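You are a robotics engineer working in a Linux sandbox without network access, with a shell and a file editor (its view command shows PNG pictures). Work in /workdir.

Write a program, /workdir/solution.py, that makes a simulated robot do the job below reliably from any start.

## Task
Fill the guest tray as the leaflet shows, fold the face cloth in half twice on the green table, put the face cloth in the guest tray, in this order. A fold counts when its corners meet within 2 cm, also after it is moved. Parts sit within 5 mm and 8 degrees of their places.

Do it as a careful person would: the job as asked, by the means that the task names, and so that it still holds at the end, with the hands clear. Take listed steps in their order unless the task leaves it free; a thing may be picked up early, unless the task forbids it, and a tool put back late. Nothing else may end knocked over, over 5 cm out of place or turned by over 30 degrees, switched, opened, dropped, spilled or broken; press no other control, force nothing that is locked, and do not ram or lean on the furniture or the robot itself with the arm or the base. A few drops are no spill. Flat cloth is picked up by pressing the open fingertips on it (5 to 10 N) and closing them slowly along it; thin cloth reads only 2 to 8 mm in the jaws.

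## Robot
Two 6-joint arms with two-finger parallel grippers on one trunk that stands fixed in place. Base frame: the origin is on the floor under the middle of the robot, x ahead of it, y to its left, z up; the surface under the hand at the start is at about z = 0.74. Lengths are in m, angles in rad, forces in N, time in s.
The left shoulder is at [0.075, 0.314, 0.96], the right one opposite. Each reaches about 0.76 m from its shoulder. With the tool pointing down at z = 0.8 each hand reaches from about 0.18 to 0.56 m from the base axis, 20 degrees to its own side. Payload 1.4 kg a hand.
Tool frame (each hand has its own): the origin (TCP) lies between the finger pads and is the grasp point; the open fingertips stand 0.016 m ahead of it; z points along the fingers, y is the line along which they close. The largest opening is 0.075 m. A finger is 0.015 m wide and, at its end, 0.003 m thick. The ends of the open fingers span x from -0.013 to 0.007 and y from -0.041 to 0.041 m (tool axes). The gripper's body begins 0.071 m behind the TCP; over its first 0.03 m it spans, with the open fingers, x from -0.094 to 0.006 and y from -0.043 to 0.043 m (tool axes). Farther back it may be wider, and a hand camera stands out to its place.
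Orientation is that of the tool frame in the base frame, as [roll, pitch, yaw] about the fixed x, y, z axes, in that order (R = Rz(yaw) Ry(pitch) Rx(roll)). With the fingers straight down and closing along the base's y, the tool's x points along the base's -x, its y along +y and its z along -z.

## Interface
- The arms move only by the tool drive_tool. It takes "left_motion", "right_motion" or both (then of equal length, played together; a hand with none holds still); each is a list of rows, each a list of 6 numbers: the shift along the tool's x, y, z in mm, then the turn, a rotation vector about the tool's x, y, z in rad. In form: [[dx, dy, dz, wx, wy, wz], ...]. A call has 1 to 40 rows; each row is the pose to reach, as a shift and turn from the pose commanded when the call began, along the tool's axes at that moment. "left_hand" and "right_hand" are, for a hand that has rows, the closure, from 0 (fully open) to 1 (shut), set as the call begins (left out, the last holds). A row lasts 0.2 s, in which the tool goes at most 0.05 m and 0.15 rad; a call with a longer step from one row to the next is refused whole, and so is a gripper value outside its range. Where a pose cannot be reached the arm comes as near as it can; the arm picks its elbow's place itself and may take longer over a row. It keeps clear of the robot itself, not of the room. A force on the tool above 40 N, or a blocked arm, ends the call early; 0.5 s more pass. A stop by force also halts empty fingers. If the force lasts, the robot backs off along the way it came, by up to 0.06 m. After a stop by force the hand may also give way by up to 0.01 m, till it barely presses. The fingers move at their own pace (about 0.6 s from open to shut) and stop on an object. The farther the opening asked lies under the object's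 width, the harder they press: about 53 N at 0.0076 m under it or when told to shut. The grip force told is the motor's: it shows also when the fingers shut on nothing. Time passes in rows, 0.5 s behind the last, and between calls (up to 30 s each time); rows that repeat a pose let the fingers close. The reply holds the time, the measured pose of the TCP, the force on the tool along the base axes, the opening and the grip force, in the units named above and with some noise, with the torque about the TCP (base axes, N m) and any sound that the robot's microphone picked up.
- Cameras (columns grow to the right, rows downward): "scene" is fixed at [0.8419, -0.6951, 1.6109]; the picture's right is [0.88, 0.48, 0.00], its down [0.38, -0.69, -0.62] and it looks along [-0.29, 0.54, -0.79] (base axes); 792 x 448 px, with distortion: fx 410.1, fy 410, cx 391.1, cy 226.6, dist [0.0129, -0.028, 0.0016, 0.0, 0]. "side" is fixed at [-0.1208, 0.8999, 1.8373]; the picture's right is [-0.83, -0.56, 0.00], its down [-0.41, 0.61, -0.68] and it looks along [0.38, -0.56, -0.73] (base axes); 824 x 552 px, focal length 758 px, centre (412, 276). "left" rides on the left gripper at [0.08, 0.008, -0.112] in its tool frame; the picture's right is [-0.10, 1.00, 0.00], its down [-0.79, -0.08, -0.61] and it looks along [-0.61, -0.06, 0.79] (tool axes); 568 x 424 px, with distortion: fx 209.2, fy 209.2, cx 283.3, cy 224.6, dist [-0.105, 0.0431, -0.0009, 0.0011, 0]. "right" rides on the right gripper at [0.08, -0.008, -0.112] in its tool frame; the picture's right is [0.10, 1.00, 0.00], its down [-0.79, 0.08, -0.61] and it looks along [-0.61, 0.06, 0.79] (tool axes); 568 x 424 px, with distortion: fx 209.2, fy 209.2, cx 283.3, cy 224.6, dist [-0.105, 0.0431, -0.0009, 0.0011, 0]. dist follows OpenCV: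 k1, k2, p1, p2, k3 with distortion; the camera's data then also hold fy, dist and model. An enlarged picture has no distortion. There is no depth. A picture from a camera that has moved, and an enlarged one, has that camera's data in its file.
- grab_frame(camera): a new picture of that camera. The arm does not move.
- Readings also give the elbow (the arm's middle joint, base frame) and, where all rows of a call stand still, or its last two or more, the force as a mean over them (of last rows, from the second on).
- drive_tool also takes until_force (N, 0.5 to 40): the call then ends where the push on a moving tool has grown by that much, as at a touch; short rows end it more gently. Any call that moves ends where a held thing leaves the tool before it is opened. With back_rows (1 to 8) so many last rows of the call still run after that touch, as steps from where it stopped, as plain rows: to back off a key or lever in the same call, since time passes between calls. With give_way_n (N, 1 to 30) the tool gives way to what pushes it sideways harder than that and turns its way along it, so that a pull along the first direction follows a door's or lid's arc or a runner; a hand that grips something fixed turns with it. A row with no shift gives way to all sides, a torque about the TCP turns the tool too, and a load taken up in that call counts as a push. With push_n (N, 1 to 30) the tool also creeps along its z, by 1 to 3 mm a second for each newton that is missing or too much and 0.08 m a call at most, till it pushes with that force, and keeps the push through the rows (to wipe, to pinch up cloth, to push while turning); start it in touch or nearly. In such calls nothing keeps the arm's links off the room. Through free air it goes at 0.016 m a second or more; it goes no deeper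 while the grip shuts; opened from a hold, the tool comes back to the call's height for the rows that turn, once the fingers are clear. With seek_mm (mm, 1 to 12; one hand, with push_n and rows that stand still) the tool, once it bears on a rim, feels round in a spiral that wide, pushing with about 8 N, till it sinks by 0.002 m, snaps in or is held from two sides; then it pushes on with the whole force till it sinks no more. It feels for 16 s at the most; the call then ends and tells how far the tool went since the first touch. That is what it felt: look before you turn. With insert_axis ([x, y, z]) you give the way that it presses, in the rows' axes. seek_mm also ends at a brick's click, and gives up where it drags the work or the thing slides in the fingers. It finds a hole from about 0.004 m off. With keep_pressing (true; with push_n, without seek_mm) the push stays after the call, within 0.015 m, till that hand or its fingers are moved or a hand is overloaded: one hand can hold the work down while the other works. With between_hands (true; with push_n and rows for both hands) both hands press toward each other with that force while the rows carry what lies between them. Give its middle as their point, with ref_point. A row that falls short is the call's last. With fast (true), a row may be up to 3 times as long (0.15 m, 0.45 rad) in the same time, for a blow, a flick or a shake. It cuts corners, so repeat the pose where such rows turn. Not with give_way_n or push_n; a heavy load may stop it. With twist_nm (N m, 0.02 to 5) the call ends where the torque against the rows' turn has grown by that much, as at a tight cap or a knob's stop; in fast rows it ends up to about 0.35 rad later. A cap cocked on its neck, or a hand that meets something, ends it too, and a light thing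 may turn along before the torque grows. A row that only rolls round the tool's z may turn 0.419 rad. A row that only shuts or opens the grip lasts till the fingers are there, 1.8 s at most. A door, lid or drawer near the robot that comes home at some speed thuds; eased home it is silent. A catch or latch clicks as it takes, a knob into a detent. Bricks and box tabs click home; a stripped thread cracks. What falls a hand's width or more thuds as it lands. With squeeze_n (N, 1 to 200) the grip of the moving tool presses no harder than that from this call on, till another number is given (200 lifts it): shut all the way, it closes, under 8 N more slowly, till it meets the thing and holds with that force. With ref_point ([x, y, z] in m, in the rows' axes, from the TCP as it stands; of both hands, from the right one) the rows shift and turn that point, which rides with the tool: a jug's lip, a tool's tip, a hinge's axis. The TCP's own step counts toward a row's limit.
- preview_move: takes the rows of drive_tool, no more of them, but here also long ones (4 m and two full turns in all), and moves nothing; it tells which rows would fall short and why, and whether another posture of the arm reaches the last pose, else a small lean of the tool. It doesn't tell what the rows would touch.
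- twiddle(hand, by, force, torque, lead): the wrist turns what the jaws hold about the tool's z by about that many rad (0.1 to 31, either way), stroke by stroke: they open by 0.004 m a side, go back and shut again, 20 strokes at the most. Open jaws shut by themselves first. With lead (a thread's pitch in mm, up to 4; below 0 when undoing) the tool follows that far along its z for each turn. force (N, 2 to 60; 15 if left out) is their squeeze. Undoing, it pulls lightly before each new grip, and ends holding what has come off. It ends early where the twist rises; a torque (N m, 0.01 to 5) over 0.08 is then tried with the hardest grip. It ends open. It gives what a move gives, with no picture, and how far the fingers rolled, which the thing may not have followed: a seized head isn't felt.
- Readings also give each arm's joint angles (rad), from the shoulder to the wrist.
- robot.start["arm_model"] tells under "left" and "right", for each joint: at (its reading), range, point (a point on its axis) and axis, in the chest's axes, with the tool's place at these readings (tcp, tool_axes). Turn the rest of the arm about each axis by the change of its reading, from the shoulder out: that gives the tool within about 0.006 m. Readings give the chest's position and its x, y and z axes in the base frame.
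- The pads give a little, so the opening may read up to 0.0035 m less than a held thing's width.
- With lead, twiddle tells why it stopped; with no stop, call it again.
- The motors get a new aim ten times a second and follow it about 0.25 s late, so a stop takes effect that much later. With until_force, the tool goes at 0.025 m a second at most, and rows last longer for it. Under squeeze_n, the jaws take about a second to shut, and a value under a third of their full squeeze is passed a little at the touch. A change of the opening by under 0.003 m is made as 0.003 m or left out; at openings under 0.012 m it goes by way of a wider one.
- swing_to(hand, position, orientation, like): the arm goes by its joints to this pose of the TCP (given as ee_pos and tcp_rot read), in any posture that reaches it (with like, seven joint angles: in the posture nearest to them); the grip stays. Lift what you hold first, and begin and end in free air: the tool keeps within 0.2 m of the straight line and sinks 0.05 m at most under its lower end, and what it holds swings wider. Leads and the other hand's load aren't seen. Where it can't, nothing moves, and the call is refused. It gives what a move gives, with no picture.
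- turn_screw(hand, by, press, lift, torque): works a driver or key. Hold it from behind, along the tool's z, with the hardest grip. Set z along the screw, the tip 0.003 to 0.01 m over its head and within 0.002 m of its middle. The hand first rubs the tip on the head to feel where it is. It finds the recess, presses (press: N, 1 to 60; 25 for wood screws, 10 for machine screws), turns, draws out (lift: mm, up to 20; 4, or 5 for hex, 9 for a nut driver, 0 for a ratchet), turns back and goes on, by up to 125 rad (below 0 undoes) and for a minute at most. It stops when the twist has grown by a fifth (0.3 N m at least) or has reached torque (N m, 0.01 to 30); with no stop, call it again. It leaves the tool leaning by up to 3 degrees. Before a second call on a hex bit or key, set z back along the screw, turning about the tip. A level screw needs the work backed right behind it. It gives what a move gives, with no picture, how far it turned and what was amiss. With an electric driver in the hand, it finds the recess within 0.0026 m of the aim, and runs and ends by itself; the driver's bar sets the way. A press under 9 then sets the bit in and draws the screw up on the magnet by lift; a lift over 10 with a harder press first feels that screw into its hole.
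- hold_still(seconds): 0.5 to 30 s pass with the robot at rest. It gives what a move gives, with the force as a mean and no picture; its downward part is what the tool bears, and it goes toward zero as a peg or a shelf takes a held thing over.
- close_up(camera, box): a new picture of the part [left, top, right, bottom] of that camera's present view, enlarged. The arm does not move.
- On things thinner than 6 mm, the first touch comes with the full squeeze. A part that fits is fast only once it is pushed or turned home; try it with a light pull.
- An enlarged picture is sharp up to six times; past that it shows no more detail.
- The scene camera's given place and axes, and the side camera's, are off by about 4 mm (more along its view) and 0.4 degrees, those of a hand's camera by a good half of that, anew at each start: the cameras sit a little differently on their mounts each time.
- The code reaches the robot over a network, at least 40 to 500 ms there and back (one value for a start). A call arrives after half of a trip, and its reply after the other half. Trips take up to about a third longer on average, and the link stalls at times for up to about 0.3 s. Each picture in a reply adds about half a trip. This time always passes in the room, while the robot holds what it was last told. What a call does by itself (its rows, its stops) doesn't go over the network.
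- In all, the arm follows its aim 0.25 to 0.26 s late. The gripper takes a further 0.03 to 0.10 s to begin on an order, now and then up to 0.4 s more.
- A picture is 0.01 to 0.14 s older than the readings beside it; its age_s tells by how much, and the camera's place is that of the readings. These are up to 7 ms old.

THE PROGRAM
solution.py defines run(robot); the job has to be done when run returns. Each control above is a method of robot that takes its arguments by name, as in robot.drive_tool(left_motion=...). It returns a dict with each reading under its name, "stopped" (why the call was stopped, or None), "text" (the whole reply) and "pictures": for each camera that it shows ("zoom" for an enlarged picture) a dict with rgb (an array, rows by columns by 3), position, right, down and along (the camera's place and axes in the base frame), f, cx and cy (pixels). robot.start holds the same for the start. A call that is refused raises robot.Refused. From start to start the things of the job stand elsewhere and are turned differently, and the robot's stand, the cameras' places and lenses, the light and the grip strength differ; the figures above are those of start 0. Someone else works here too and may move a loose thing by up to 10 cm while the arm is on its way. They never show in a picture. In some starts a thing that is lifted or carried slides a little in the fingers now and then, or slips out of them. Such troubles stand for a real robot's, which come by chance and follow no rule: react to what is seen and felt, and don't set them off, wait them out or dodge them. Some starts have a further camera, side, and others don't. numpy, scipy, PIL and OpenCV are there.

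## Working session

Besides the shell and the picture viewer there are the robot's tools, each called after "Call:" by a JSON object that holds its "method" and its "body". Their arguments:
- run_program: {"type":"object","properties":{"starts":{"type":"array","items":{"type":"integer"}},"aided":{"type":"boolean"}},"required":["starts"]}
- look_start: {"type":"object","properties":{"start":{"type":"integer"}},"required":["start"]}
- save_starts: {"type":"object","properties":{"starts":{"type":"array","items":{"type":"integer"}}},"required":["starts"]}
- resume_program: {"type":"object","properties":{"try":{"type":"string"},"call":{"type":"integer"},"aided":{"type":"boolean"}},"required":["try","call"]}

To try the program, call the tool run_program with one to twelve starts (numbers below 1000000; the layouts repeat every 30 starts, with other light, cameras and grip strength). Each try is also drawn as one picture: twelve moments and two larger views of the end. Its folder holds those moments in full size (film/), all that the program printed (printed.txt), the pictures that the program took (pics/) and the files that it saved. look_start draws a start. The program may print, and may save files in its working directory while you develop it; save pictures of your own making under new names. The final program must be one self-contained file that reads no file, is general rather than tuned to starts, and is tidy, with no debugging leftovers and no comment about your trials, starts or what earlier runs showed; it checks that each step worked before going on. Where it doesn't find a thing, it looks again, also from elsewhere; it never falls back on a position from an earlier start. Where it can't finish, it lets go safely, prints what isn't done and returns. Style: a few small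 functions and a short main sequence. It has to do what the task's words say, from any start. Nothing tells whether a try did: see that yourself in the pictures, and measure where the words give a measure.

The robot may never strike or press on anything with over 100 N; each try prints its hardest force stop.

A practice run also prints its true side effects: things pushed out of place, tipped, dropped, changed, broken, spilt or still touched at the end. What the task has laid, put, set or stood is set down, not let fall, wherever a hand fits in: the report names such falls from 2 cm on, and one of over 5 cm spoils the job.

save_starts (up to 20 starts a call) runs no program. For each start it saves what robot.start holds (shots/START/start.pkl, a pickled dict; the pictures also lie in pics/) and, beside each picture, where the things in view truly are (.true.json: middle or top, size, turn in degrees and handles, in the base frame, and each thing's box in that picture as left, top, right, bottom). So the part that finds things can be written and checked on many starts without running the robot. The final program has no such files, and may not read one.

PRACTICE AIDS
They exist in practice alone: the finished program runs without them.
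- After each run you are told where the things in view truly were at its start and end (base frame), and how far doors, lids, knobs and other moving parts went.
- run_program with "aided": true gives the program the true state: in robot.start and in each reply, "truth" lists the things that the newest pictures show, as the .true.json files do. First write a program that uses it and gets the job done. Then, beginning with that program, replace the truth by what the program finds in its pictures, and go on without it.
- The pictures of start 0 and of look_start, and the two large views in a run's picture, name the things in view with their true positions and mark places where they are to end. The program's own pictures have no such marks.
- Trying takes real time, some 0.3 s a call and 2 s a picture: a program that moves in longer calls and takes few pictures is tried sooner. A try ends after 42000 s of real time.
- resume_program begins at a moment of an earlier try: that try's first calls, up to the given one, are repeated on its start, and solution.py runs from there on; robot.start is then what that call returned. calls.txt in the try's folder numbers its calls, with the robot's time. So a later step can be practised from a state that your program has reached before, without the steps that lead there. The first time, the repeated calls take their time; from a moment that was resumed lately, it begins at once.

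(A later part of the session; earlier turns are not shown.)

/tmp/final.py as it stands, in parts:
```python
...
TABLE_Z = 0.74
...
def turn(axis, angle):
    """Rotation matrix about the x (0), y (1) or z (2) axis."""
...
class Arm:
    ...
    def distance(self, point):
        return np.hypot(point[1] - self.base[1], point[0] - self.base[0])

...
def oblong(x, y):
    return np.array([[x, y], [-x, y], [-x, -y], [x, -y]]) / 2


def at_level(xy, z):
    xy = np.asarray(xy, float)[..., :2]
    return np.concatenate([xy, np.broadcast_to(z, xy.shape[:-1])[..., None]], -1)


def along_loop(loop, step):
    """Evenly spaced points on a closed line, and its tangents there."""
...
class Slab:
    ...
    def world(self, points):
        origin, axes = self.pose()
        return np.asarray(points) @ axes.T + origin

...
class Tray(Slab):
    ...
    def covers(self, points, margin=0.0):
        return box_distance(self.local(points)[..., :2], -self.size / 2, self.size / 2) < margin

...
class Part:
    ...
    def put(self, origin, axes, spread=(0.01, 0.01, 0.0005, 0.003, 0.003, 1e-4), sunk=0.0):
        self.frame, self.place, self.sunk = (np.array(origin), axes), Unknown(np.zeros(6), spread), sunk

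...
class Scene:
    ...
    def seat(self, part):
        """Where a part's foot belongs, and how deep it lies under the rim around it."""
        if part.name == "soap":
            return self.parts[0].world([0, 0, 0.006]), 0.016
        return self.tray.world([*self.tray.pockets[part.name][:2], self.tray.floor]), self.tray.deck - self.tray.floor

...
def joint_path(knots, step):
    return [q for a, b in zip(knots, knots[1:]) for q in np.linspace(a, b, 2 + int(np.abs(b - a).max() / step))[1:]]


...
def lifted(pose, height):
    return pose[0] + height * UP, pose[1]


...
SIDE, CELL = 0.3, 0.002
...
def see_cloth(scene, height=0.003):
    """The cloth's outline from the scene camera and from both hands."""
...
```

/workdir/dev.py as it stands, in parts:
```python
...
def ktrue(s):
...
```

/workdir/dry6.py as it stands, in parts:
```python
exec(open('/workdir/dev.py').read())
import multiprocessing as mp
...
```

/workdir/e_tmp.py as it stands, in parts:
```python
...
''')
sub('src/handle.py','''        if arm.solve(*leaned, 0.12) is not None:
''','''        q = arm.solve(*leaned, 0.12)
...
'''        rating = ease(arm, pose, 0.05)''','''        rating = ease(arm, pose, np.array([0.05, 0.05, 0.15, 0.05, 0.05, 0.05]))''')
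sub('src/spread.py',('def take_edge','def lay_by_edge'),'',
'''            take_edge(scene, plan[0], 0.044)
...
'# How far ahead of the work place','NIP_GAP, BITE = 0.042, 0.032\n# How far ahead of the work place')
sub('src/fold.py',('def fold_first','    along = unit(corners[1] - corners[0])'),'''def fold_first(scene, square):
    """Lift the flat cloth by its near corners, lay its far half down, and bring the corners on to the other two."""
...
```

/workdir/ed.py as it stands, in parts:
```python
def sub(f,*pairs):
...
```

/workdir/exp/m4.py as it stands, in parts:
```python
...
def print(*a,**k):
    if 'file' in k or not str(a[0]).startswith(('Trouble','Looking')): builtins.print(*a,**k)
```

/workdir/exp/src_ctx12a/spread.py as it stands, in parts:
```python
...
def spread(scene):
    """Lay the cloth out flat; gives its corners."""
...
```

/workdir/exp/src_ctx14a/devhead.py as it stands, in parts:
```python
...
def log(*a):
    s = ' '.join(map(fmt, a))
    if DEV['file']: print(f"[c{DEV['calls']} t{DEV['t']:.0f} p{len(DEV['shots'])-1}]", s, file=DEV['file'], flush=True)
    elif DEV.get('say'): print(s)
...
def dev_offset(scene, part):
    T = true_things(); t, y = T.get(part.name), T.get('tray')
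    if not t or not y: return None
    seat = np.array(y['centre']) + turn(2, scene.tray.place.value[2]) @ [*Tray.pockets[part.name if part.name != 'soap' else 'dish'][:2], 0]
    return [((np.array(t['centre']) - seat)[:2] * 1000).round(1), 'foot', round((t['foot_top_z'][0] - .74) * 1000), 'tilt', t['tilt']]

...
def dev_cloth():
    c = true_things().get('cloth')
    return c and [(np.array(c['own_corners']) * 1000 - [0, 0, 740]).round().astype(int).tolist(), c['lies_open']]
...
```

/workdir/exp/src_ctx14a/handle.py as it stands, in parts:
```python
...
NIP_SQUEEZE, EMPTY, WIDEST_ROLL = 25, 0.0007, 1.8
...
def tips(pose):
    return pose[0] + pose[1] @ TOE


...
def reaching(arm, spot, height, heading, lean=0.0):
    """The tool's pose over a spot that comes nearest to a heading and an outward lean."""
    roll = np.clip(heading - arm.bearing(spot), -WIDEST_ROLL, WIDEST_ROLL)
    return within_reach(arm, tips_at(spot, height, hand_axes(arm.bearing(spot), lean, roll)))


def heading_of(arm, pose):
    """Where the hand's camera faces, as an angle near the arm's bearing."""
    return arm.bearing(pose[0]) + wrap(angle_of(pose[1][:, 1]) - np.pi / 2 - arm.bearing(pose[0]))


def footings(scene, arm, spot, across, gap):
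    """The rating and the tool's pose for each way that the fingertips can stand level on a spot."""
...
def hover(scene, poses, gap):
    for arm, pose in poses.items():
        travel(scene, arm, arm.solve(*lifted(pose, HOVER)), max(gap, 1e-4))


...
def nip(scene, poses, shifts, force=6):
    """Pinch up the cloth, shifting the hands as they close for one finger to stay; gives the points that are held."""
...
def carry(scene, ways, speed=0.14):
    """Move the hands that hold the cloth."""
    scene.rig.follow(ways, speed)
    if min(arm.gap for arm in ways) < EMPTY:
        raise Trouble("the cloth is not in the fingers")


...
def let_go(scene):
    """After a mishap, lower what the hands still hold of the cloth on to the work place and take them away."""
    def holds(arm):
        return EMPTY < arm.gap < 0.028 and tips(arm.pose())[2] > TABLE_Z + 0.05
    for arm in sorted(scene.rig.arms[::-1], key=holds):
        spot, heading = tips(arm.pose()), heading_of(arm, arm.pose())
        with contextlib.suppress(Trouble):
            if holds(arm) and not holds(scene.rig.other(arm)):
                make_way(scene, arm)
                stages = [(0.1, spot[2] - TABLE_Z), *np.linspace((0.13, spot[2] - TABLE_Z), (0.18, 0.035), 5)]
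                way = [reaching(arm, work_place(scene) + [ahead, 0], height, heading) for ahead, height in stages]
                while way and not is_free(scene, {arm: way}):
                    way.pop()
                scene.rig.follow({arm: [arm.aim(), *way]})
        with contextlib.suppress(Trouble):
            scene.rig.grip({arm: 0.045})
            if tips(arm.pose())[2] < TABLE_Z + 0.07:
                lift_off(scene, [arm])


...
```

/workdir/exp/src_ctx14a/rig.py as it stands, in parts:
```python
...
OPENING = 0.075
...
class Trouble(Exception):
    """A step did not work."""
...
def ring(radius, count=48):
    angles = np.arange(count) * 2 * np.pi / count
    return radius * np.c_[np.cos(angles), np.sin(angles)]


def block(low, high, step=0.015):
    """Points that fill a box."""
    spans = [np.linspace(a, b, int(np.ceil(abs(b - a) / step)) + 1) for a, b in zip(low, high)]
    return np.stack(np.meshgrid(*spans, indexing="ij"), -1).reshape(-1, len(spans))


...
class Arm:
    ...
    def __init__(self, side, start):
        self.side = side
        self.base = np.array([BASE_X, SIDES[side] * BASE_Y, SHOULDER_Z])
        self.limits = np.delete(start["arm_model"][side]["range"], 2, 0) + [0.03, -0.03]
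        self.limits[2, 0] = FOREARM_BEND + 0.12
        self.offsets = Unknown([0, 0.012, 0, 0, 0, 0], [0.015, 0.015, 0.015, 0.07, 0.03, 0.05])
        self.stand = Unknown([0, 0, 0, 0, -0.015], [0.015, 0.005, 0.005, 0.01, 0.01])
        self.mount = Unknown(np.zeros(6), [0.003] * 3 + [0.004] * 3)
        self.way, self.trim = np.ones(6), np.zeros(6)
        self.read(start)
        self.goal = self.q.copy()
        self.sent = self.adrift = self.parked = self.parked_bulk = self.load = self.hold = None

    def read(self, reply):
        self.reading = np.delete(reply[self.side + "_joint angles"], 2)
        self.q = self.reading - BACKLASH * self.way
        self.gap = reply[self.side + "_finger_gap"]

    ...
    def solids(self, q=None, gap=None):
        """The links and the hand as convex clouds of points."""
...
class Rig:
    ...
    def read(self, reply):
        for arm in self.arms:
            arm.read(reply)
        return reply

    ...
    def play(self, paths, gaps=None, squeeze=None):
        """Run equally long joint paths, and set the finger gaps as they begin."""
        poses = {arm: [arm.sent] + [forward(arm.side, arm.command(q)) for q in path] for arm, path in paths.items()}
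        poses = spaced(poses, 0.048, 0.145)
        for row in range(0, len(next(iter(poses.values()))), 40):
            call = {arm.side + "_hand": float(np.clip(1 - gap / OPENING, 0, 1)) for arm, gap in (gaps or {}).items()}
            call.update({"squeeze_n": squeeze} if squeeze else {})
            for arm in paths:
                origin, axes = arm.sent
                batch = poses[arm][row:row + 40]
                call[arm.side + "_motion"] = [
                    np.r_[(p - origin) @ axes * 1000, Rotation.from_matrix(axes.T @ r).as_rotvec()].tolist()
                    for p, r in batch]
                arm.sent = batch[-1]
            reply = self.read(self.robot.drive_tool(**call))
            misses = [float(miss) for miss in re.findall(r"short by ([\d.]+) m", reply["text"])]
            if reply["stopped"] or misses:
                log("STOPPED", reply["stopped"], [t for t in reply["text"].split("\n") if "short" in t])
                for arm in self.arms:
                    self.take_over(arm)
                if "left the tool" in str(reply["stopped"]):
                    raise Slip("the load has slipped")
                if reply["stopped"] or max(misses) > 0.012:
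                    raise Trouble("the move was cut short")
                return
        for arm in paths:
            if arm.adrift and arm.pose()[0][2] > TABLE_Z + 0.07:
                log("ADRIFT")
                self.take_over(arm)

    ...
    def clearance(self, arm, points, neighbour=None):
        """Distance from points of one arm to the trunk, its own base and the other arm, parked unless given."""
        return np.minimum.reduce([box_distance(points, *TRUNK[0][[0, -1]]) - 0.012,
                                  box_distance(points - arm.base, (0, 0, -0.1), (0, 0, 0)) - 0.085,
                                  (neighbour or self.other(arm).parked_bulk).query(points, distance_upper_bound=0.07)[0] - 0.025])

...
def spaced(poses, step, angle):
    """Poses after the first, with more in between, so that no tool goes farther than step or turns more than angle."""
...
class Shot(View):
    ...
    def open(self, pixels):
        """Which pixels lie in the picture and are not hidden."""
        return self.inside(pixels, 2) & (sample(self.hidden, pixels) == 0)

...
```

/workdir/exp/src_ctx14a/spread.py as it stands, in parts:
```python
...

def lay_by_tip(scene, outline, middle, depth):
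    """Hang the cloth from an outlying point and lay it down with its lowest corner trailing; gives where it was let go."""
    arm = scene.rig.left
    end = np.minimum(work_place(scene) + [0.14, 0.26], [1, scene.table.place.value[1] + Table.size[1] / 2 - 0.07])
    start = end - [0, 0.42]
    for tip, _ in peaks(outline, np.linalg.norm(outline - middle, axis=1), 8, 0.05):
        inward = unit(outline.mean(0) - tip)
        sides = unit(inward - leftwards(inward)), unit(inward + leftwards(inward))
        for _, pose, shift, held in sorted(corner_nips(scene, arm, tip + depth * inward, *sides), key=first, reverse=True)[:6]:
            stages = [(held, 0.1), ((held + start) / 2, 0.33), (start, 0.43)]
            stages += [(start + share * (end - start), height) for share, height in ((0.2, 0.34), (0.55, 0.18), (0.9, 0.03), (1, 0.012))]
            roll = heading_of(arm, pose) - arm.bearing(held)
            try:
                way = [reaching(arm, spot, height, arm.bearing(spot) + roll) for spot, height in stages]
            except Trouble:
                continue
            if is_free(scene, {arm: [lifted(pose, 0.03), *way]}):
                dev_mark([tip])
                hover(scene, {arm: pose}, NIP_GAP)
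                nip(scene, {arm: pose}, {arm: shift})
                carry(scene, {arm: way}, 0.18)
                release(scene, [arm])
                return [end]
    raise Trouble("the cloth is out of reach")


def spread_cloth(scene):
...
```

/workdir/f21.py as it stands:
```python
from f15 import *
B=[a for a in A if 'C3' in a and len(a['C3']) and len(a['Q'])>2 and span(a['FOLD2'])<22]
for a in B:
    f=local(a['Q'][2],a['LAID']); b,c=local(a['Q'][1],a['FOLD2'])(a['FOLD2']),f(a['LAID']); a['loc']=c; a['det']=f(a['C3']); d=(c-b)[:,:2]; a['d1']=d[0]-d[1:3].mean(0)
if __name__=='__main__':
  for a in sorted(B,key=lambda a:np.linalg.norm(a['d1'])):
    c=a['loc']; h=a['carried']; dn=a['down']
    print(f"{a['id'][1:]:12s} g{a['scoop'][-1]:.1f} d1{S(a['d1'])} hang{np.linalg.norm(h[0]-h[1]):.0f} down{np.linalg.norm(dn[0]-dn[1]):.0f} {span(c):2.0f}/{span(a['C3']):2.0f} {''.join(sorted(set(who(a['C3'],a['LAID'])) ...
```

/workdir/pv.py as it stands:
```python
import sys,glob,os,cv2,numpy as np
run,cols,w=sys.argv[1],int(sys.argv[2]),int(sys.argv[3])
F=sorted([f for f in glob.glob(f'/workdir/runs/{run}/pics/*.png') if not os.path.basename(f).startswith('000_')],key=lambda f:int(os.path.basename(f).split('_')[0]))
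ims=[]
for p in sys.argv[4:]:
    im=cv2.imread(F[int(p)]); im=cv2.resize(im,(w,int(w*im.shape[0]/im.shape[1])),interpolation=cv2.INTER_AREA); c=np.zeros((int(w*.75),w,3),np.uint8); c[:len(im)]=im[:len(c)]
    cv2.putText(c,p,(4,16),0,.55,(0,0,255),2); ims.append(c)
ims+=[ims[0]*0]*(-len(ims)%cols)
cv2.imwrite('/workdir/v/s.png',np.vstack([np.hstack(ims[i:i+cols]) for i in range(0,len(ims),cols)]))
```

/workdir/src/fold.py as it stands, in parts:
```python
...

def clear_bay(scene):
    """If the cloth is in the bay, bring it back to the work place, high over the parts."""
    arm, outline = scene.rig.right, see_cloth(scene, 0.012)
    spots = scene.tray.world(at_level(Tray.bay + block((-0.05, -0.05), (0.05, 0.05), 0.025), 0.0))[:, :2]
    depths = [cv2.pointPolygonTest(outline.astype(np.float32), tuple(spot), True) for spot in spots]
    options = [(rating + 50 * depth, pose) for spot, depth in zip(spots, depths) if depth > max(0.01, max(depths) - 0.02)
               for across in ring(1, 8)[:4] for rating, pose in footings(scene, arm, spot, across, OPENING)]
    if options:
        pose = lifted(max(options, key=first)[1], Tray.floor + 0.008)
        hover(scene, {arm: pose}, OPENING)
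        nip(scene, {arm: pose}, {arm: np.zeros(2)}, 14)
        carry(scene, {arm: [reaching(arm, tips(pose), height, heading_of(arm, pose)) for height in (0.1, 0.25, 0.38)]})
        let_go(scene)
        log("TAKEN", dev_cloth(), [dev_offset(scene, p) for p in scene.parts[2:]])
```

```bash
cd /workdir && grep swing_to runs/074_start201/calls.txt | awk '{printf "%s ",$1}'; echo; grep -c "slipped" runs/074_start201/printed.txt; grep -n "def take_over" -B12 -A4 src/rig.py; sed -n '2650,2687p' runs/074_start201/calls.txt | awk '{printf "%s %.1f %s; ",$1,$2-p,substr($4,1,1); p=$2}'; echo; cat runs/074_start201/pics/2780_zoom.json | head -c 600; echo; sed -n '872,903p' runs/073_start75/calls.txt | awk '{printf "%s %.1f %s; ",$1,$2-p,substr($4,1,1); p=$2}'; grep -h -B6 "TAKEN" runs/0[67]?_*/log.txt 2>/dev/null | grep -h "shut" | sed 's/.*shut \[\[\([0-9.]*\).*/\1/' | sort -n | tr '\n' ' '
```

```text
1 2 498 499 534 535 588 589 1392 1393 1973 1974 4141 4142 5772 5773 7133 7134 
3
182-        self.lenses = {camera: View(robot.start["pictures"][camera]) for camera in ("scene", *SIDES)}
183-        for arm in self.arms:
184-            position, axes = forward(arm.side, np.delete(robot.start["arm_model"][arm.side]["at"], 2))
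185-            lens = self.lenses[arm.side]
186-            arm.eye = (lens.position - position) @ axes, axes.T @ lens.axes
187-            self.take_over(arm)
188-
189-    def read(self, reply):
190-        for arm in self.arms:
191-            arm.read(reply)
192-        return reply
193-
194:    def take_over(self, arm):
195-        """Command the pose where the arm is, so that the commanded pose is known."""
196-        arm.sent, arm.adrift = forward(arm.side, arm.reading), True
197-        with contextlib.suppress(self.robot.Refused):
198-            reply = self.robot.swing_to(hand=arm.side, position=arm.sent[0].tolist(),
2650 6346.9 d; 2651 1.8 d; 2652 8.7 d; 2653 0.1 c; 2654 0.3 g; 2655 4.7 d; 2656 1.1 d; 2657 1.0 d; 2658 1.2 d; 2659 2.3 d; 2660 3.9 d; 2661 0.2 c; 2662 4.3 d; 2663 1.1 h; 2664 0.2 g; 2665 0.3 g; 2666 4.4 d; 2667 1.7 d; 2668 1.5 d; 2669 0.2 c; 2670 4.3 d; 2671 1.2 h; 2672 0.1 g; 2673 0.2 g; 2674 4.4 d; 2675 5.0 d; 2676 1.7 d; 2677 1.4 d; 2678 1.3 d; 2679 5.3 d; 2680 1.7 d; 2681 3.5 d; 2682 1.4 d; 2683 3.3 d; 2684 1.7 d; 2685 5.5 d; 2686 0.2 c; 2687 4.7 d; 
{"position": [0.4873, -0.2298, 0.9463], "right": [0.877, 0.4803, -0.012], "down": [0.3587, -0.6381, 0.6813], "along": [0.3196, -0.6019, -0.7319], "f": 394.6, "cx": 276.5, "cy": 347.2, "age_s": 0.03}
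872 1719.1 h; 873 0.0 c; 874 2.9 d; 875 1.0 h; 876 0.1 c; 877 1.6 d; 878 1.1 h; 879 0.1 c; 880 4.5 d; 881 2.0 d; 882 1.6 d; 883 8.0 d; 884 0.1 c; 885 3.0 d; 886 1.1 h; 887 0.0 g; 888 0.2 g; 889 3.0 d; 890 5.7 d; 891 1.6 d; 892 1.3 d; 893 1.2 d; 894 5.0 d; 895 1.5 d; 896 3.2 d; 897 1.4 d; 898 6.6 d; 899 1.4 d; 900 1.6 d; 901 6.0 d; 902 0.1 c; 903 5.0 d; 11.9 12.2 13.3 13.7 13.7 15.1 15.3 15.3 15.7 15.8 16.5 16.6 16.6 16.7 16.7 16.7 16.8 16.8 16.8 17.0 17.2 17.3 17.3 17.3 17.4 17.5 17.6 17.6 17.7 18.0 18.1 18.1 18.2 18.4 18.4 18.7 18.7 18.8 18.9 19.3 19.7 19.7 19.8 20.0 20.1 20.1 20.2 20.5 20.5 20.7 20.7 20.8 21.3 21.3 21.3 21.4 21.8 21.8 21.8 22.0 22.2 26.7 
```

```bash
cd /workdir && grep -c "TROUBLE the cloth is out of reach" runs/06[5-9]_*/log.txt runs/07[0-3]_*/log.txt | grep -v ":0"; cat runs/06[8-9]_*/log.txt runs/07[0-3]_*/log.txt | grep -o "TROUBLE [a-z ']*" | sort | uniq -c | sort -rn; grep -n "squeeze\|SQUEEZE" src/stow.py src/parts.py src/scene.py | cut -c1-170; grep -n "def holding" -A5 src/stow.py;  grep -n "def back_off" -A16 src/stow.py; python3 - <<'E'
import cv2,numpy as np,json,glob,os
F=sorted([f for f in glob.glob('runs/074_start201/pics/*.png') if not os.path.basename(f).startswith('000_')],key=lambda f:int(os.path.basename(f).split('_')[0]))
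L=[f for f in F[586:] if 'left' in f][:6]
print(L)
cv2.imwrite('v/s.png',np.hstack([cv2.resize(cv2.imread(f)[190:310,245:315],None,fx=3,fy=3,interpolation=cv2.INTER_CUBIC) for f in L]))
E
```

```text
runs/066_start33/log.txt:1
runs/066_start42/log.txt:1
runs/066_start43/log.txt:1
runs/068_start37/log.txt:1
runs/068_start41/log.txt:2
runs/068_start44/log.txt:2
runs/070_start66/log.txt:2
runs/070_start75/log.txt:1
runs/072_start66/log.txt:2
    142 TROUBLE there is no room to put down the soap
     67 TROUBLE the corners of the cloth do not meet 
     38 TROUBLE again 
     35 TROUBLE the load has slipped
     23 TROUBLE the cloth is not in the fingers
     20 TROUBLE the tray is not where it was
     17 TROUBLE the pot is not found
     13 TROUBLE the soap does not get to its place 
     10 TROUBLE the lower half of the cloth does not lie flat 
     10 TROUBLE the load has slipped 
      9 TROUBLE the soap is out of reach
      9 TROUBLE the move was cut short 
      7 TROUBLE a pose is out of reach
      7 TROUBLE a part has left its place 
      6 TROUBLE the soap is not in the fingers
      6 TROUBLE the fold is not neat 
      6 TROUBLE the cloth does not come to lie flat 
      5 TROUBLE the pot does not sit in its place
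      5 TROUBLE the cloth is out of reach 
      5 TROUBLE the cloth is out of reach
      5 TROUBLE the candle is badly held
      4 TROUBLE the candle does not sit in its place
      4 TROUBLE a pose is out of reach 
      3 TROUBLE the dish is not as it was
      3 TROUBLE the candle does not get to its place 
      3 TROUBLE the balm does not go into its place
      2 TROUBLE the soap is not as it was
      2 TROUBLE the soap is badly held
      2 TROUBLE the dish is not in the fingers
      2 TROUBLE the balm is not as it was
      1 TROUBLE there is no room for a close look 
      1 TROUBLE there is no room at the candle
      1 TROUBLE there is no free way
      1 TROUBLE the pot is not as it was
      1 TROUBLE the pot is badly held
      1 TROUBLE the pot does not get to its place 
      1 TROUBLE the candle is not as it was
      1 TROUBLE the candle does not go into its place
src/stow.py:5:HOVER, SQUEEZE = 0.06, 14
src/stow.py:167:    rig.grip({arm: 0.0}, SQUEEZE, 6)
129:def holding(arm):
130-    """Whether the jaws still stand at the width of their load."""
131-    if arm.load and not -0.006 < arm.gap - 2 * arm.load.radius < 0.004:
132-        arm.load = None
133-    return arm.load is not None
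134-
299:def back_off(scene):
300-    """After a trouble: let empty fingers open, and raise the hands off the table."""
301-    scene.rig.rest()
302-    for arm in scene.rig.arms:
303-        low = TABLE_Z + 0.09 - arm.aim()[0][2]
304-        with contextlib.suppress(Trouble):
305-            if not holding(arm) and low > 0:
306-                scene.rig.grip({arm: arm.gap + 0.014})
307-        with contextlib.suppress(Trouble):
308-            if low > 0:
309-                scene.rig.follow({arm: [lifted(arm.aim(), low)]}, 0.07)
310-
311-
312-def take_stock(scene, shots):
313-    """Find the tray, the cloth and the loose parts; if need be from all lookouts, and also lying on their sides."""
314-    found, missing = scene.find_tray_again(shots), scene.update(shots, STANDING)
315-    if missing or not found:
['runs/074_start201/pics/2751_left.png', 'runs/074_start201/pics/2759_left.png', 'runs/074_start201/pics/2785_left.png', 'runs/074_start201/pics/2793_left.png', 'runs/074_start201/pics/2801_left.png', 'runs/074_start201/pics/2809_left.png']
```

View /workdir/v/s.png

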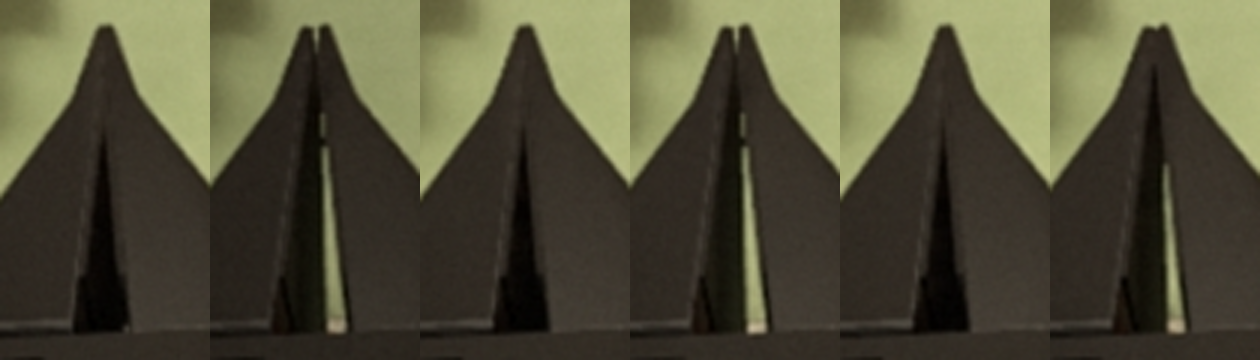

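```bash
cd /workdir && python3 - <<'E'
from ed import sub
sub('src/rig.py',
"        self.way, self.trim = np.ones(6), np.zeros(6)\n","        self.way, self.trim, self.squeezing = np.ones(6), np.zeros(6), False\n",
"        poses = spaced(poses, 0.048, 0.145)\n","        poses = spaced(poses, 0.048, 0.145)\n        for arm in gaps or {}:\n            arm.squeezing = bool(squeeze)\n")
sub('src/handle.py',
"return EMPTY < arm.gap < 0.028 and tips","return arm.squeezing and arm.gap > EMPTY and tips",
'''"""After a mishap, lower what''','''"""Lower what''')
sub('src/spread.py',
"def lay_by_tip(",'''def fetch_cloth(scene, outline):
    """Pinch up the cloth near its middle, well in the bay or well off the tray, and lift it over to the work place."""
    steps = block((-1, -1), (1, 1), 0.025)
    spots = scene.tray.world(at_level(Tray.bay + steps, 0.0))
    spots = spots[(np.abs(steps).max(1) < 0.06) | ~scene.tray.covers(spots, 0.04), :2]
    depths = np.array([cv2.pointPolygonTest(outline.astype(np.float32), tuple(spot), True) for spot in spots])
    for arm in scene.rig.arms[::-1]:
        options = ((rating + 50 * depths[i], pose) for i in np.argsort(-depths) if depths[i] > 0.01
                   for across in ring(1, 8)[:4] for rating, pose in footings(scene, arm, spots[i], across, OPENING))
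        if options := list(itertools.islice(options, 100)):
            pose = lifted(max(options, key=first)[1], Tray.floor + 0.008)
            hover(scene, {arm: pose}, OPENING)
            nip(scene, {arm: pose}, {arm: np.zeros(2)}, 14)
            carry(scene, {arm: [reaching(arm, tips(pose), height, heading_of(arm, pose)) for height in (0.1, 0.25, 0.38)]})
            let_go(scene)
            log("TAKEN", dev_cloth(), [dev_offset(scene, p) for p in scene.parts[2:]])
            return
    raise Trouble("the cloth is out of reach")


def lay_by_tip(''',
'''                return [end]
    raise Trouble("the cloth is out of reach")
''','''                return [end]
    fetch_cloth(scene, outline)
    return []
''')
sub('src/fold.py',("def clear_bay(scene):",None),'''def clear_bay(scene):
    """Bring the cloth back to the work place if it lies in the tray or on it."""
    for _ in range(4):
        outline = see_cloth(scene, 0.012)
        if scene.tray.covers(at_level(outline, TABLE_Z)).mean() < 0.15:
            return
        fetch_cloth(scene, outline)
    raise Trouble("the cloth does not come out of the tray")
''')
E
sed -n 1,12p dev.py | cut -c1-200
cat > dry7.py <<'E'
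exec(open('/workdir/dev.py').read())
import multiprocessing as mp
def one(a):
    s,mode=a
    sc=ktrue(s); sc.heap=None; rig=sc.rig; rng=np.random.default_rng(s)
    for p in sc.parts: p.put(sc.seat(p)[0],np.eye(3)); p.stowed=True
    if mode==0: c=sc.tray.world([*Tray.bay,0])[:2]+rng.uniform(-.02,.02,2)
    else:
        sp=sc.spots(.02,.08); c=sp[rng.integers(len(sp)),:2]
    outline=along_loop(c+oblong(.16,.16)@turn(2,sc.tray.place.value[2])[:2,:2].T,CELL)[0]
    play=rig.play; out=[]; opened=[]
    def spy(paths,gaps=None,squeeze=None):
        for a in paths:
            g=(gaps or {}).get(a,a.gap); out.append(round(1000*min(p.clearance(np.concatenate(a.solids(q,g))).min() for q in joint_path([a.goal,*paths[a]],.05) for p in sc.parts[2:]+[sc.leaflet])))
            if squeeze or a.squeezing and gaps: opened.append((a.side[0],(tips(a.pose())-[0,0,.74]).round(2).tolist()))
        play(paths,gaps,squeeze)
    rig.play=spy; t=time.time()
    try: fetch_cloth(sc,outline)
    except Trouble as e: return s,c.round(2),e,opened
    return s,c.round(2),min(out),opened,round(time.time()-t)
with mp.Pool(2) as p:
    for r in p.imap(one,eval(sys.argv[1])): print(*r,flush=True)
E
time python3 dry7.py '[(s,m) for m in (0,1) for s in range(30)]'
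```

```text
import pickle,glob,json,sys,time
for f in open('/workdir/src/ORDER').read().split(): exec(compile(open(f'/workdir/src/{f}.py').read(),f'/workdir/src/{f}.py','exec'))
exec(open('/workdir/src/devhead.py').read())
sys.path.insert(0,'/workdir')
from mont import mont
np.set_printoptions(precision=4,suppress=True,linewidth=200)
def joints(o,side): return np.delete(np.array(o[side+'_joint angles']),2)
def truth(s):
    T={}
    for k in (s%30,s%30+30):
      for f in glob.glob(f'/workdir/shots/{k}/pics/*.true.json'):
        for t in json.load(open(f))['things']:
0 [ 0.55 -0.18] 27 [('r', [0.51, -0.18, -0.03]), ('r', [0.45, 0.16, 0.03])] 1
1 [ 0.37 -0.28] 27 [('r', [0.36, -0.27, -0.0]), ('r', [0.44, 0.12, 0.03])] 1
2 [ 0.56 -0.14] 20 [('r', [0.51, -0.15, -0.03]), ('r', [0.45, 0.19, 0.03])] 1
3 [ 0.46 -0.23] 46 [('r', [0.44, -0.22, -0.02]), ('r', [0.45, 0.12, 0.03])] 1
4 [ 0.44 -0.18] -1 [('r', [0.43, -0.19, -0.02]), ('r', [0.44, 0.12, 0.03])] 1
5 [ 0.57 -0.22] 27 [('r', [0.55, -0.23, -0.04]), ('r', [0.45, 0.12, 0.03])] 1
6 [ 0.5  -0.15] 45 [('r', [0.48, -0.15, -0.03]), ('r', [0.5, 0.18, 0.03])] 1
7 [ 0.45 -0.2 ] 28 [('r', [0.42, -0.2, -0.01]), ('r', [0.45, 0.15, 0.03])] 1
8 [ 0.59 -0.28] 3 [('r', [0.56, -0.28, -0.04]), ('r', [0.5, 0.12, 0.03])] 1
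9 [ 0.48 -0.29] 76 [('r', [0.46, -0.3, -0.02]), ('r', [0.44, 0.14, 0.03])] 1
10 [ 0.48 -0.31] 41 [('r', [0.47, -0.31, -0.02]), ('r', [0.45, 0.12, 0.03])] 1
11 [ 0.32 -0.14] 33 [('r', [0.3, -0.16, -0.0]), ('r', [0.44, 0.23, 0.03])] 1
12 [ 0.4  -0.18] 76 [('r', [0.38, -0.17, -0.01]), ('r', [0.44, 0.14, 0.03])] 1
13 [ 0.44 -0.29] 0 [('r', [0.43, -0.3, -0.01]), ('r', [0.45, 0.12, 0.03])] 1
14 [ 0.41 -0.37] 22 [('r', [0.4, -0.37, -0.01]), ('r', [0.44, 0.12, 0.03])] 1
15 [ 0.55 -0.13] 46 [('r', [0.52, -0.13, -0.04]), ('r', [0.45, 0.2, 0.03])] 1
16 [ 0.53 -0.22] 36 [('r', [0.51, -0.22, -0.03]), ('r', [0.44, 0.12, 0.03])] 1
17 [ 0.48 -0.23] 0 [('r', [0.48, -0.25, -0.02]), ('r', [0.5, 0.12, 0.03])] 1
18 [ 0.49 -0.26] 32 [('r', [0.47, -0.27, -0.02]), ('r', [0.44, 0.12, 0.03])] 1
19 [ 0.34 -0.26] 25 [('r', [0.33, -0.26, -0.0]), ('r', [0.44, 0.12, 0.03])] 1
20 [ 0.5  -0.09] -3 [('r', [0.48, -0.1, -0.03]), ('r', [0.5, 0.23, 0.03])] 1
21 [ 0.42 -0.34] 20 [('r', [0.4, -0.34, -0.01]), ('r', [0.45, 0.12, 0.03])] 1
22 [ 0.42 -0.18] 23 [('r', [0.41, -0.17, -0.01]), ('r', [0.45, 0.14, 0.03])] 1
23 [ 0.41 -0.26] 47 [('r', [0.39, -0.26, -0.01]), ('r', [0.44, 0.12, 0.03])] 1
24 [ 0.52 -0.18] 37 [('r', [0.5, -0.18, -0.03]), ('r', [0.44, 0.16, 0.03])] 1
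25 [ 0.5  -0.33] 39 [('r', [0.47, -0.32, -0.02]), ('r', [0.45, 0.12, 0.03])] 1
26 [ 0.42 -0.25] 46 [('r', [0.4, -0.24, -0.01]), ('r', [0.44, 0.13, 0.03])] 1
27 [ 0.44 -0.3 ] 46 [('r', [0.42, -0.3, -0.01]), ('r', [0.45, 0.13, 0.03])] 1
28 [ 0.51 -0.11] 57 [('r', [0.49, -0.13, -0.03]), ('r', [0.44, 0.21, 0.03])] 1
29 [ 0.36 -0.29] 42 [('r', [0.34, -0.3, -0.0]), ('r', [0.44, 0.12, 0.03])] 1
0 [0.68 0.26] 68 [('l', [0.61, 0.26, -0.07]), ('l', [0.45, 0.16, 0.04])] 1
1 [ 0.45 -0.04] 140 [('r', [0.43, -0.04, -0.03]), ('r', [0.44, 0.12, 0.03])] 1
2 [0.66 0.31] 87 [('l', [0.59, 0.32, -0.05]), ('l', [0.45, 0.19, 0.04])] 1
3 [ 0.64 -0.02] 70 [('r', [0.58, -0.06, -0.07]), ('r', [0.45, 0.12, 0.03])] 1
4 [0.55 0.31] 150 [('r', [0.45, 0.18, -0.1]), ('r', [0.44, 0.12, 0.03])] 0
5 [0.58 0.27] 144 [('r', [0.5, 0.13, -0.1]), ('r', [0.45, 0.12, 0.03])] 0
6 [0.55 0.06] 149 [('r', [0.5, 0.02, -0.06]), ('r', [0.5, 0.18, 0.03])] 1
7 [0.8  0.42] 206 [('l', [0.66, 0.43, -0.1]), ('l', [0.45, 0.15, 0.04])] 1
8 [0.65 0.11] 101 [('r', [0.56, 0.04, -0.09]), ('r', [0.5, 0.12, 0.03])] 1
9 [ 0.45 -0.33] 79 [('r', [0.43, -0.33, -0.01]), ('r', [0.44, 0.14, 0.03])] 1
10 [0.62 0.29] 126 [('l', [0.57, 0.3, -0.05]), ('l', [0.45, 0.12, 0.04])] 1
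11 [ 0.28 -0.01] 99 [('r', [0.26, -0.02, -0.01]), ('r', [0.44, 0.23, 0.03])] 1
12 [0.51 0.19] 140 [('r', [0.46, 0.14, -0.09]), ('r', [0.44, 0.14, 0.03])] 1
13 [0.74 0.27] 86 [('l', [0.66, 0.27, -0.09]), ('l', [0.45, 0.12, 0.04])] 1
14 [0.28 0.19] 177 [('r', [0.26, 0.15, -0.05]), ('r', [0.44, 0.12, 0.03])] 1
15 [0.78 0.42] 172 [('l', [0.66, 0.4, -0.09]), ('l', [0.45, 0.2, 0.04])] 1
16 [ 0.49 -0.08] 35 [('r', [0.45, -0.07, -0.03]), ('r', [0.44, 0.12, 0.03])] 1
17 [ 0.67 -0.28] the cloth is out of reach []
18 [ 0.69 -0.42] 80 [('r', [0.63, -0.42, -0.08]), ('r', [0.44, 0.12, 0.03])] 1
19 [ 0.51 -0.22] the cloth is out of reach []
20 [0.79 0.31] 77 [('l', [0.67, 0.33, -0.09]), ('l', [0.5, 0.23, 0.04])] 1
21 [0.44 0.11] 204 [('r', [0.4, 0.07, -0.05]), ('r', [0.45, 0.12, 0.03])] 1
22 [0.62 0.21] 124 [('r', [0.52, 0.11, -0.1]), ('r', [0.45, 0.14, 0.03])] 1
23 [0.29 0.1 ] 218 [('r', [0.29, 0.08, -0.02]), ('r', [0.44, 0.12, 0.03])] 1
24 [ 0.43 -0.08] 51 [('r', [0.39, -0.07, -0.02]), ('r', [0.44, 0.16, 0.03])] 1
25 [0.52 0.03] 172 [('r', [0.48, -0.02, -0.05]), ('r', [0.45, 0.12, 0.03])] 1
26 [ 0.58 -0.3 ] 23 [('r', [0.55, -0.29, -0.04]), ('r', [0.44, 0.13, 0.03])] 1
27 [ 0.34 -0.35] 135 [('r', [0.28, -0.38, -0.0]), ('r', [0.45, 0.13, 0.03])] 1
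28 [0.53 0.31] 146 [('r', [0.44, 0.18, -0.1]), ('r', [0.44, 0.21, 0.03])] 0
29 [0.7  0.18] 69 [('l', [0.63, 0.21, -0.07]), ('l', [0.44, 0.12, 0.04])] 1
real	0m28.858s
user	0m52.361s
sys	0m0.221s
```

```bash
cd /workdir && python3 - <<'E'
from ed import sub
sub('src/spread.py',"    for arm in scene.rig.arms[::-1]:\n        options = ((rating + 50","    for arm in sorted(scene.rig.arms, key=lambda arm: arm.distance(outline.mean(0))):\n        options = ((rating + 50")
E
cat > arr.py <<'E'
import sys,glob,re
ab=dict(drive_tool='d',hold_still='h',grab_frame='g',close_up='z',swing_to='S')
for r in sorted(glob.glob('runs/'+sys.argv[1])):
    L=[l.split() for l in open(r+'/calls.txt')]; s=''.join(ab[l[3]] for l in L)
    print(r,len(s),[(m.end(),len(re.findall('[gz]',s[:m.end()]))) for m in re.finditer(r'dgd{7,11}[zg]gd{5,7}[zg]dhgg',s)])
E
python3 arr.py '074_*'; grep -n "class Spy" -A22 src/devhead.py | cut -c1-220
```

```text
runs/074_start200 1574 [(1546, 346)]
runs/074_start201 7826 [(406, 106), (939, 213), (1189, 275), (2665, 590)]
runs/074_start202 892 [(852, 201)]
runs/074_start203 652 [(624, 145)]
runs/074_start204 431 [(385, 99)]
runs/074_start205 553 [(507, 121)]
runs/074_start206 442 [(412, 110)]
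runs/074_start207 3510 [(571, 139), (1437, 339), (1805, 424), (2204, 523), (2541, 606), (3004, 723), (3464, 840)]
21:class Spy:
22-    def __init__(s, robot):
23-        s.r = robot; s.start = robot.start; s.Refused = robot.Refused; DEV['truth'] = robot.start.get('truth'); DEV['file'] = open('log.txt', 'w')
24-    def __getattr__(s, name):
25-        def call(**k):
26-            DEV['calls'] += 1
27-            o = getattr(s.r, name)(**k)
28-            DEV['t'] = o.get('t', DEV['t']); DEV['truth'] = o.get('truth', DEV['truth']); DEV['last'] = o
29-            for line in o['text'].split('\n'):
30-                if not line.startswith(('left', 'right', 'chest', 't:', 'taken')) and 'times' not in line: log('  >>', line)
31-            return o
32-        return call
33-def true_things():
34-    T = {}
35-    for t in DEV['truth'] or []:
36-        n = t['name'].split()[-1]
37-        if 'centre' in t and 'cheese' not in t['name']: T[{'tube': 'balm'}.get(n, n)] = t
38-    return T
39-def dump(extra=None):
40-    S = [packed(s) for s in DEV['shots']]
41-    pickle.dump(dict(shots=S, extra=extra), open('shots.pkl', 'wb'))
42-    log('real time', round(time.time() - DEV['t0']), 'cpu', round(time.process_time()), 'MB', dev_mem())
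43-
```

```bash
cd /workdir && python3 pv.py 074_start201 4 400 100 102 103 104 207 209 210 211 269 271 272 273 && cp v/s.png v/s1.png && python3 pv.py 074_start207 4 380 141 341 426 525 608 725 842 844
```

```text
(no output)
```

View /workdir/v/s1.png

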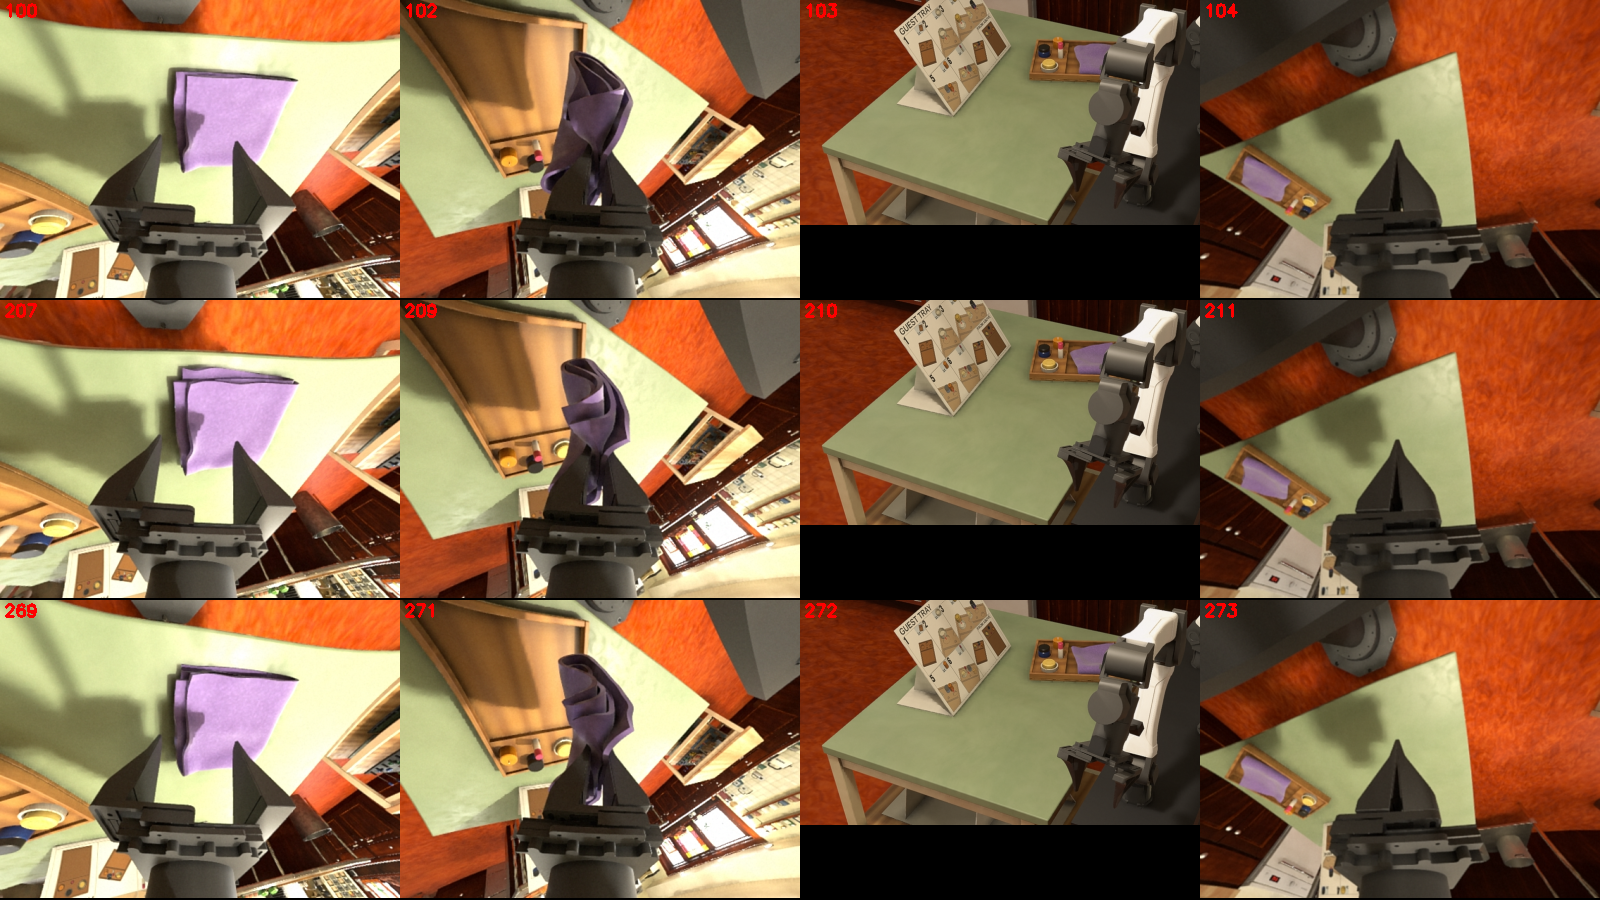

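View /workdir/v/s.png

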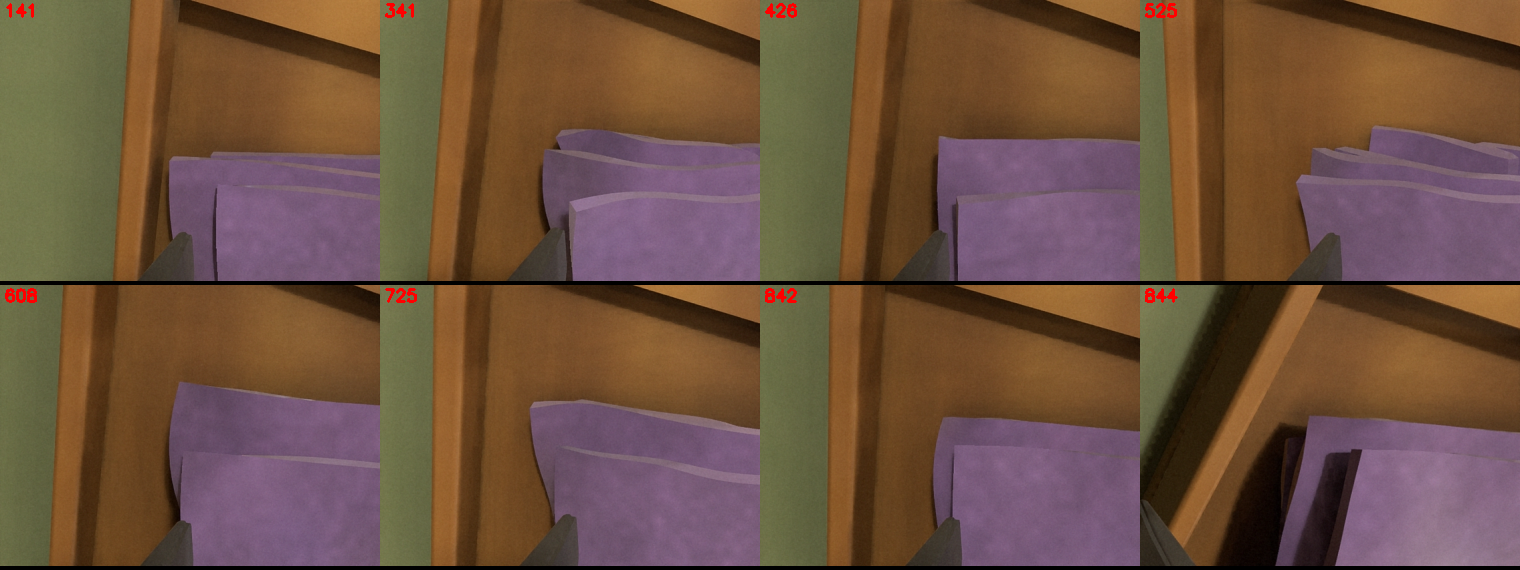

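```bash
cd /workdir && python3 - <<'E'
import cv2,numpy as np,glob,os
def pics(r): return sorted([f for f in glob.glob(f'runs/074_start{r}/pics/*.png') if not os.path.basename(f).startswith('000_')],key=lambda f:int(os.path.basename(f).split('_')[0]))
A=[(200,346),(202,201),(203,145),(204,99),(205,121),(206,110),(207,139),(201,106),(201,213),(201,590)]
ims=[]
for r,p in A:
    F=pics(r); im=cv2.resize(cv2.imread(F[p-4])[30:330,160:400],None,fx=1.3,fy=1.3,interpolation=cv2.INTER_CUBIC); cv2.putText(im,str(r),(4,16),0,.55,(0,0,255),2); ims.append(im)
cv2.imwrite('v/s.png',np.vstack([np.hstack(ims[:5]),np.hstack(ims[5:])]))
F=pics(201)
def c(f,b): return cv2.resize(cv2.imread(f)[b[1]:b[3],b[0]:b[2]],(390,300),interpolation=cv2.INTER_CUBIC)
cv2.imwrite('v/s1.png',np.vstack([np.hstack([c(F[p-5],(430,0,640,160)) for p in (106,213,275,590)]),np.hstack([c(F[p-2],(30,190,200,320)) for p in (106,213,275,590)])]))
E
ls -d runs/0[67]*_start{21,51,81,111} 2>/dev/null; python3 f21.py | grep -E "^\S+_(21|51|81|111) "
```

```text
Traceback (most recent call last):
  File "/workdir/f21.py", line 1, in <module>
    from f15 import *
  File "/workdir/f15.py", line 12, in <module>
    A=parse('068_* 069_* 070_* 072_* 07[3-9]_*')
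  File "/workdir/f10.py", line 12, in parse
    for l in open(d+'/log.txt'):
             ~~~~^^^^^^^^^^^^^^
FileNotFoundError: [Errno 2] No such file or directory: '/workdir/runs/074_start200/log.txt'
```

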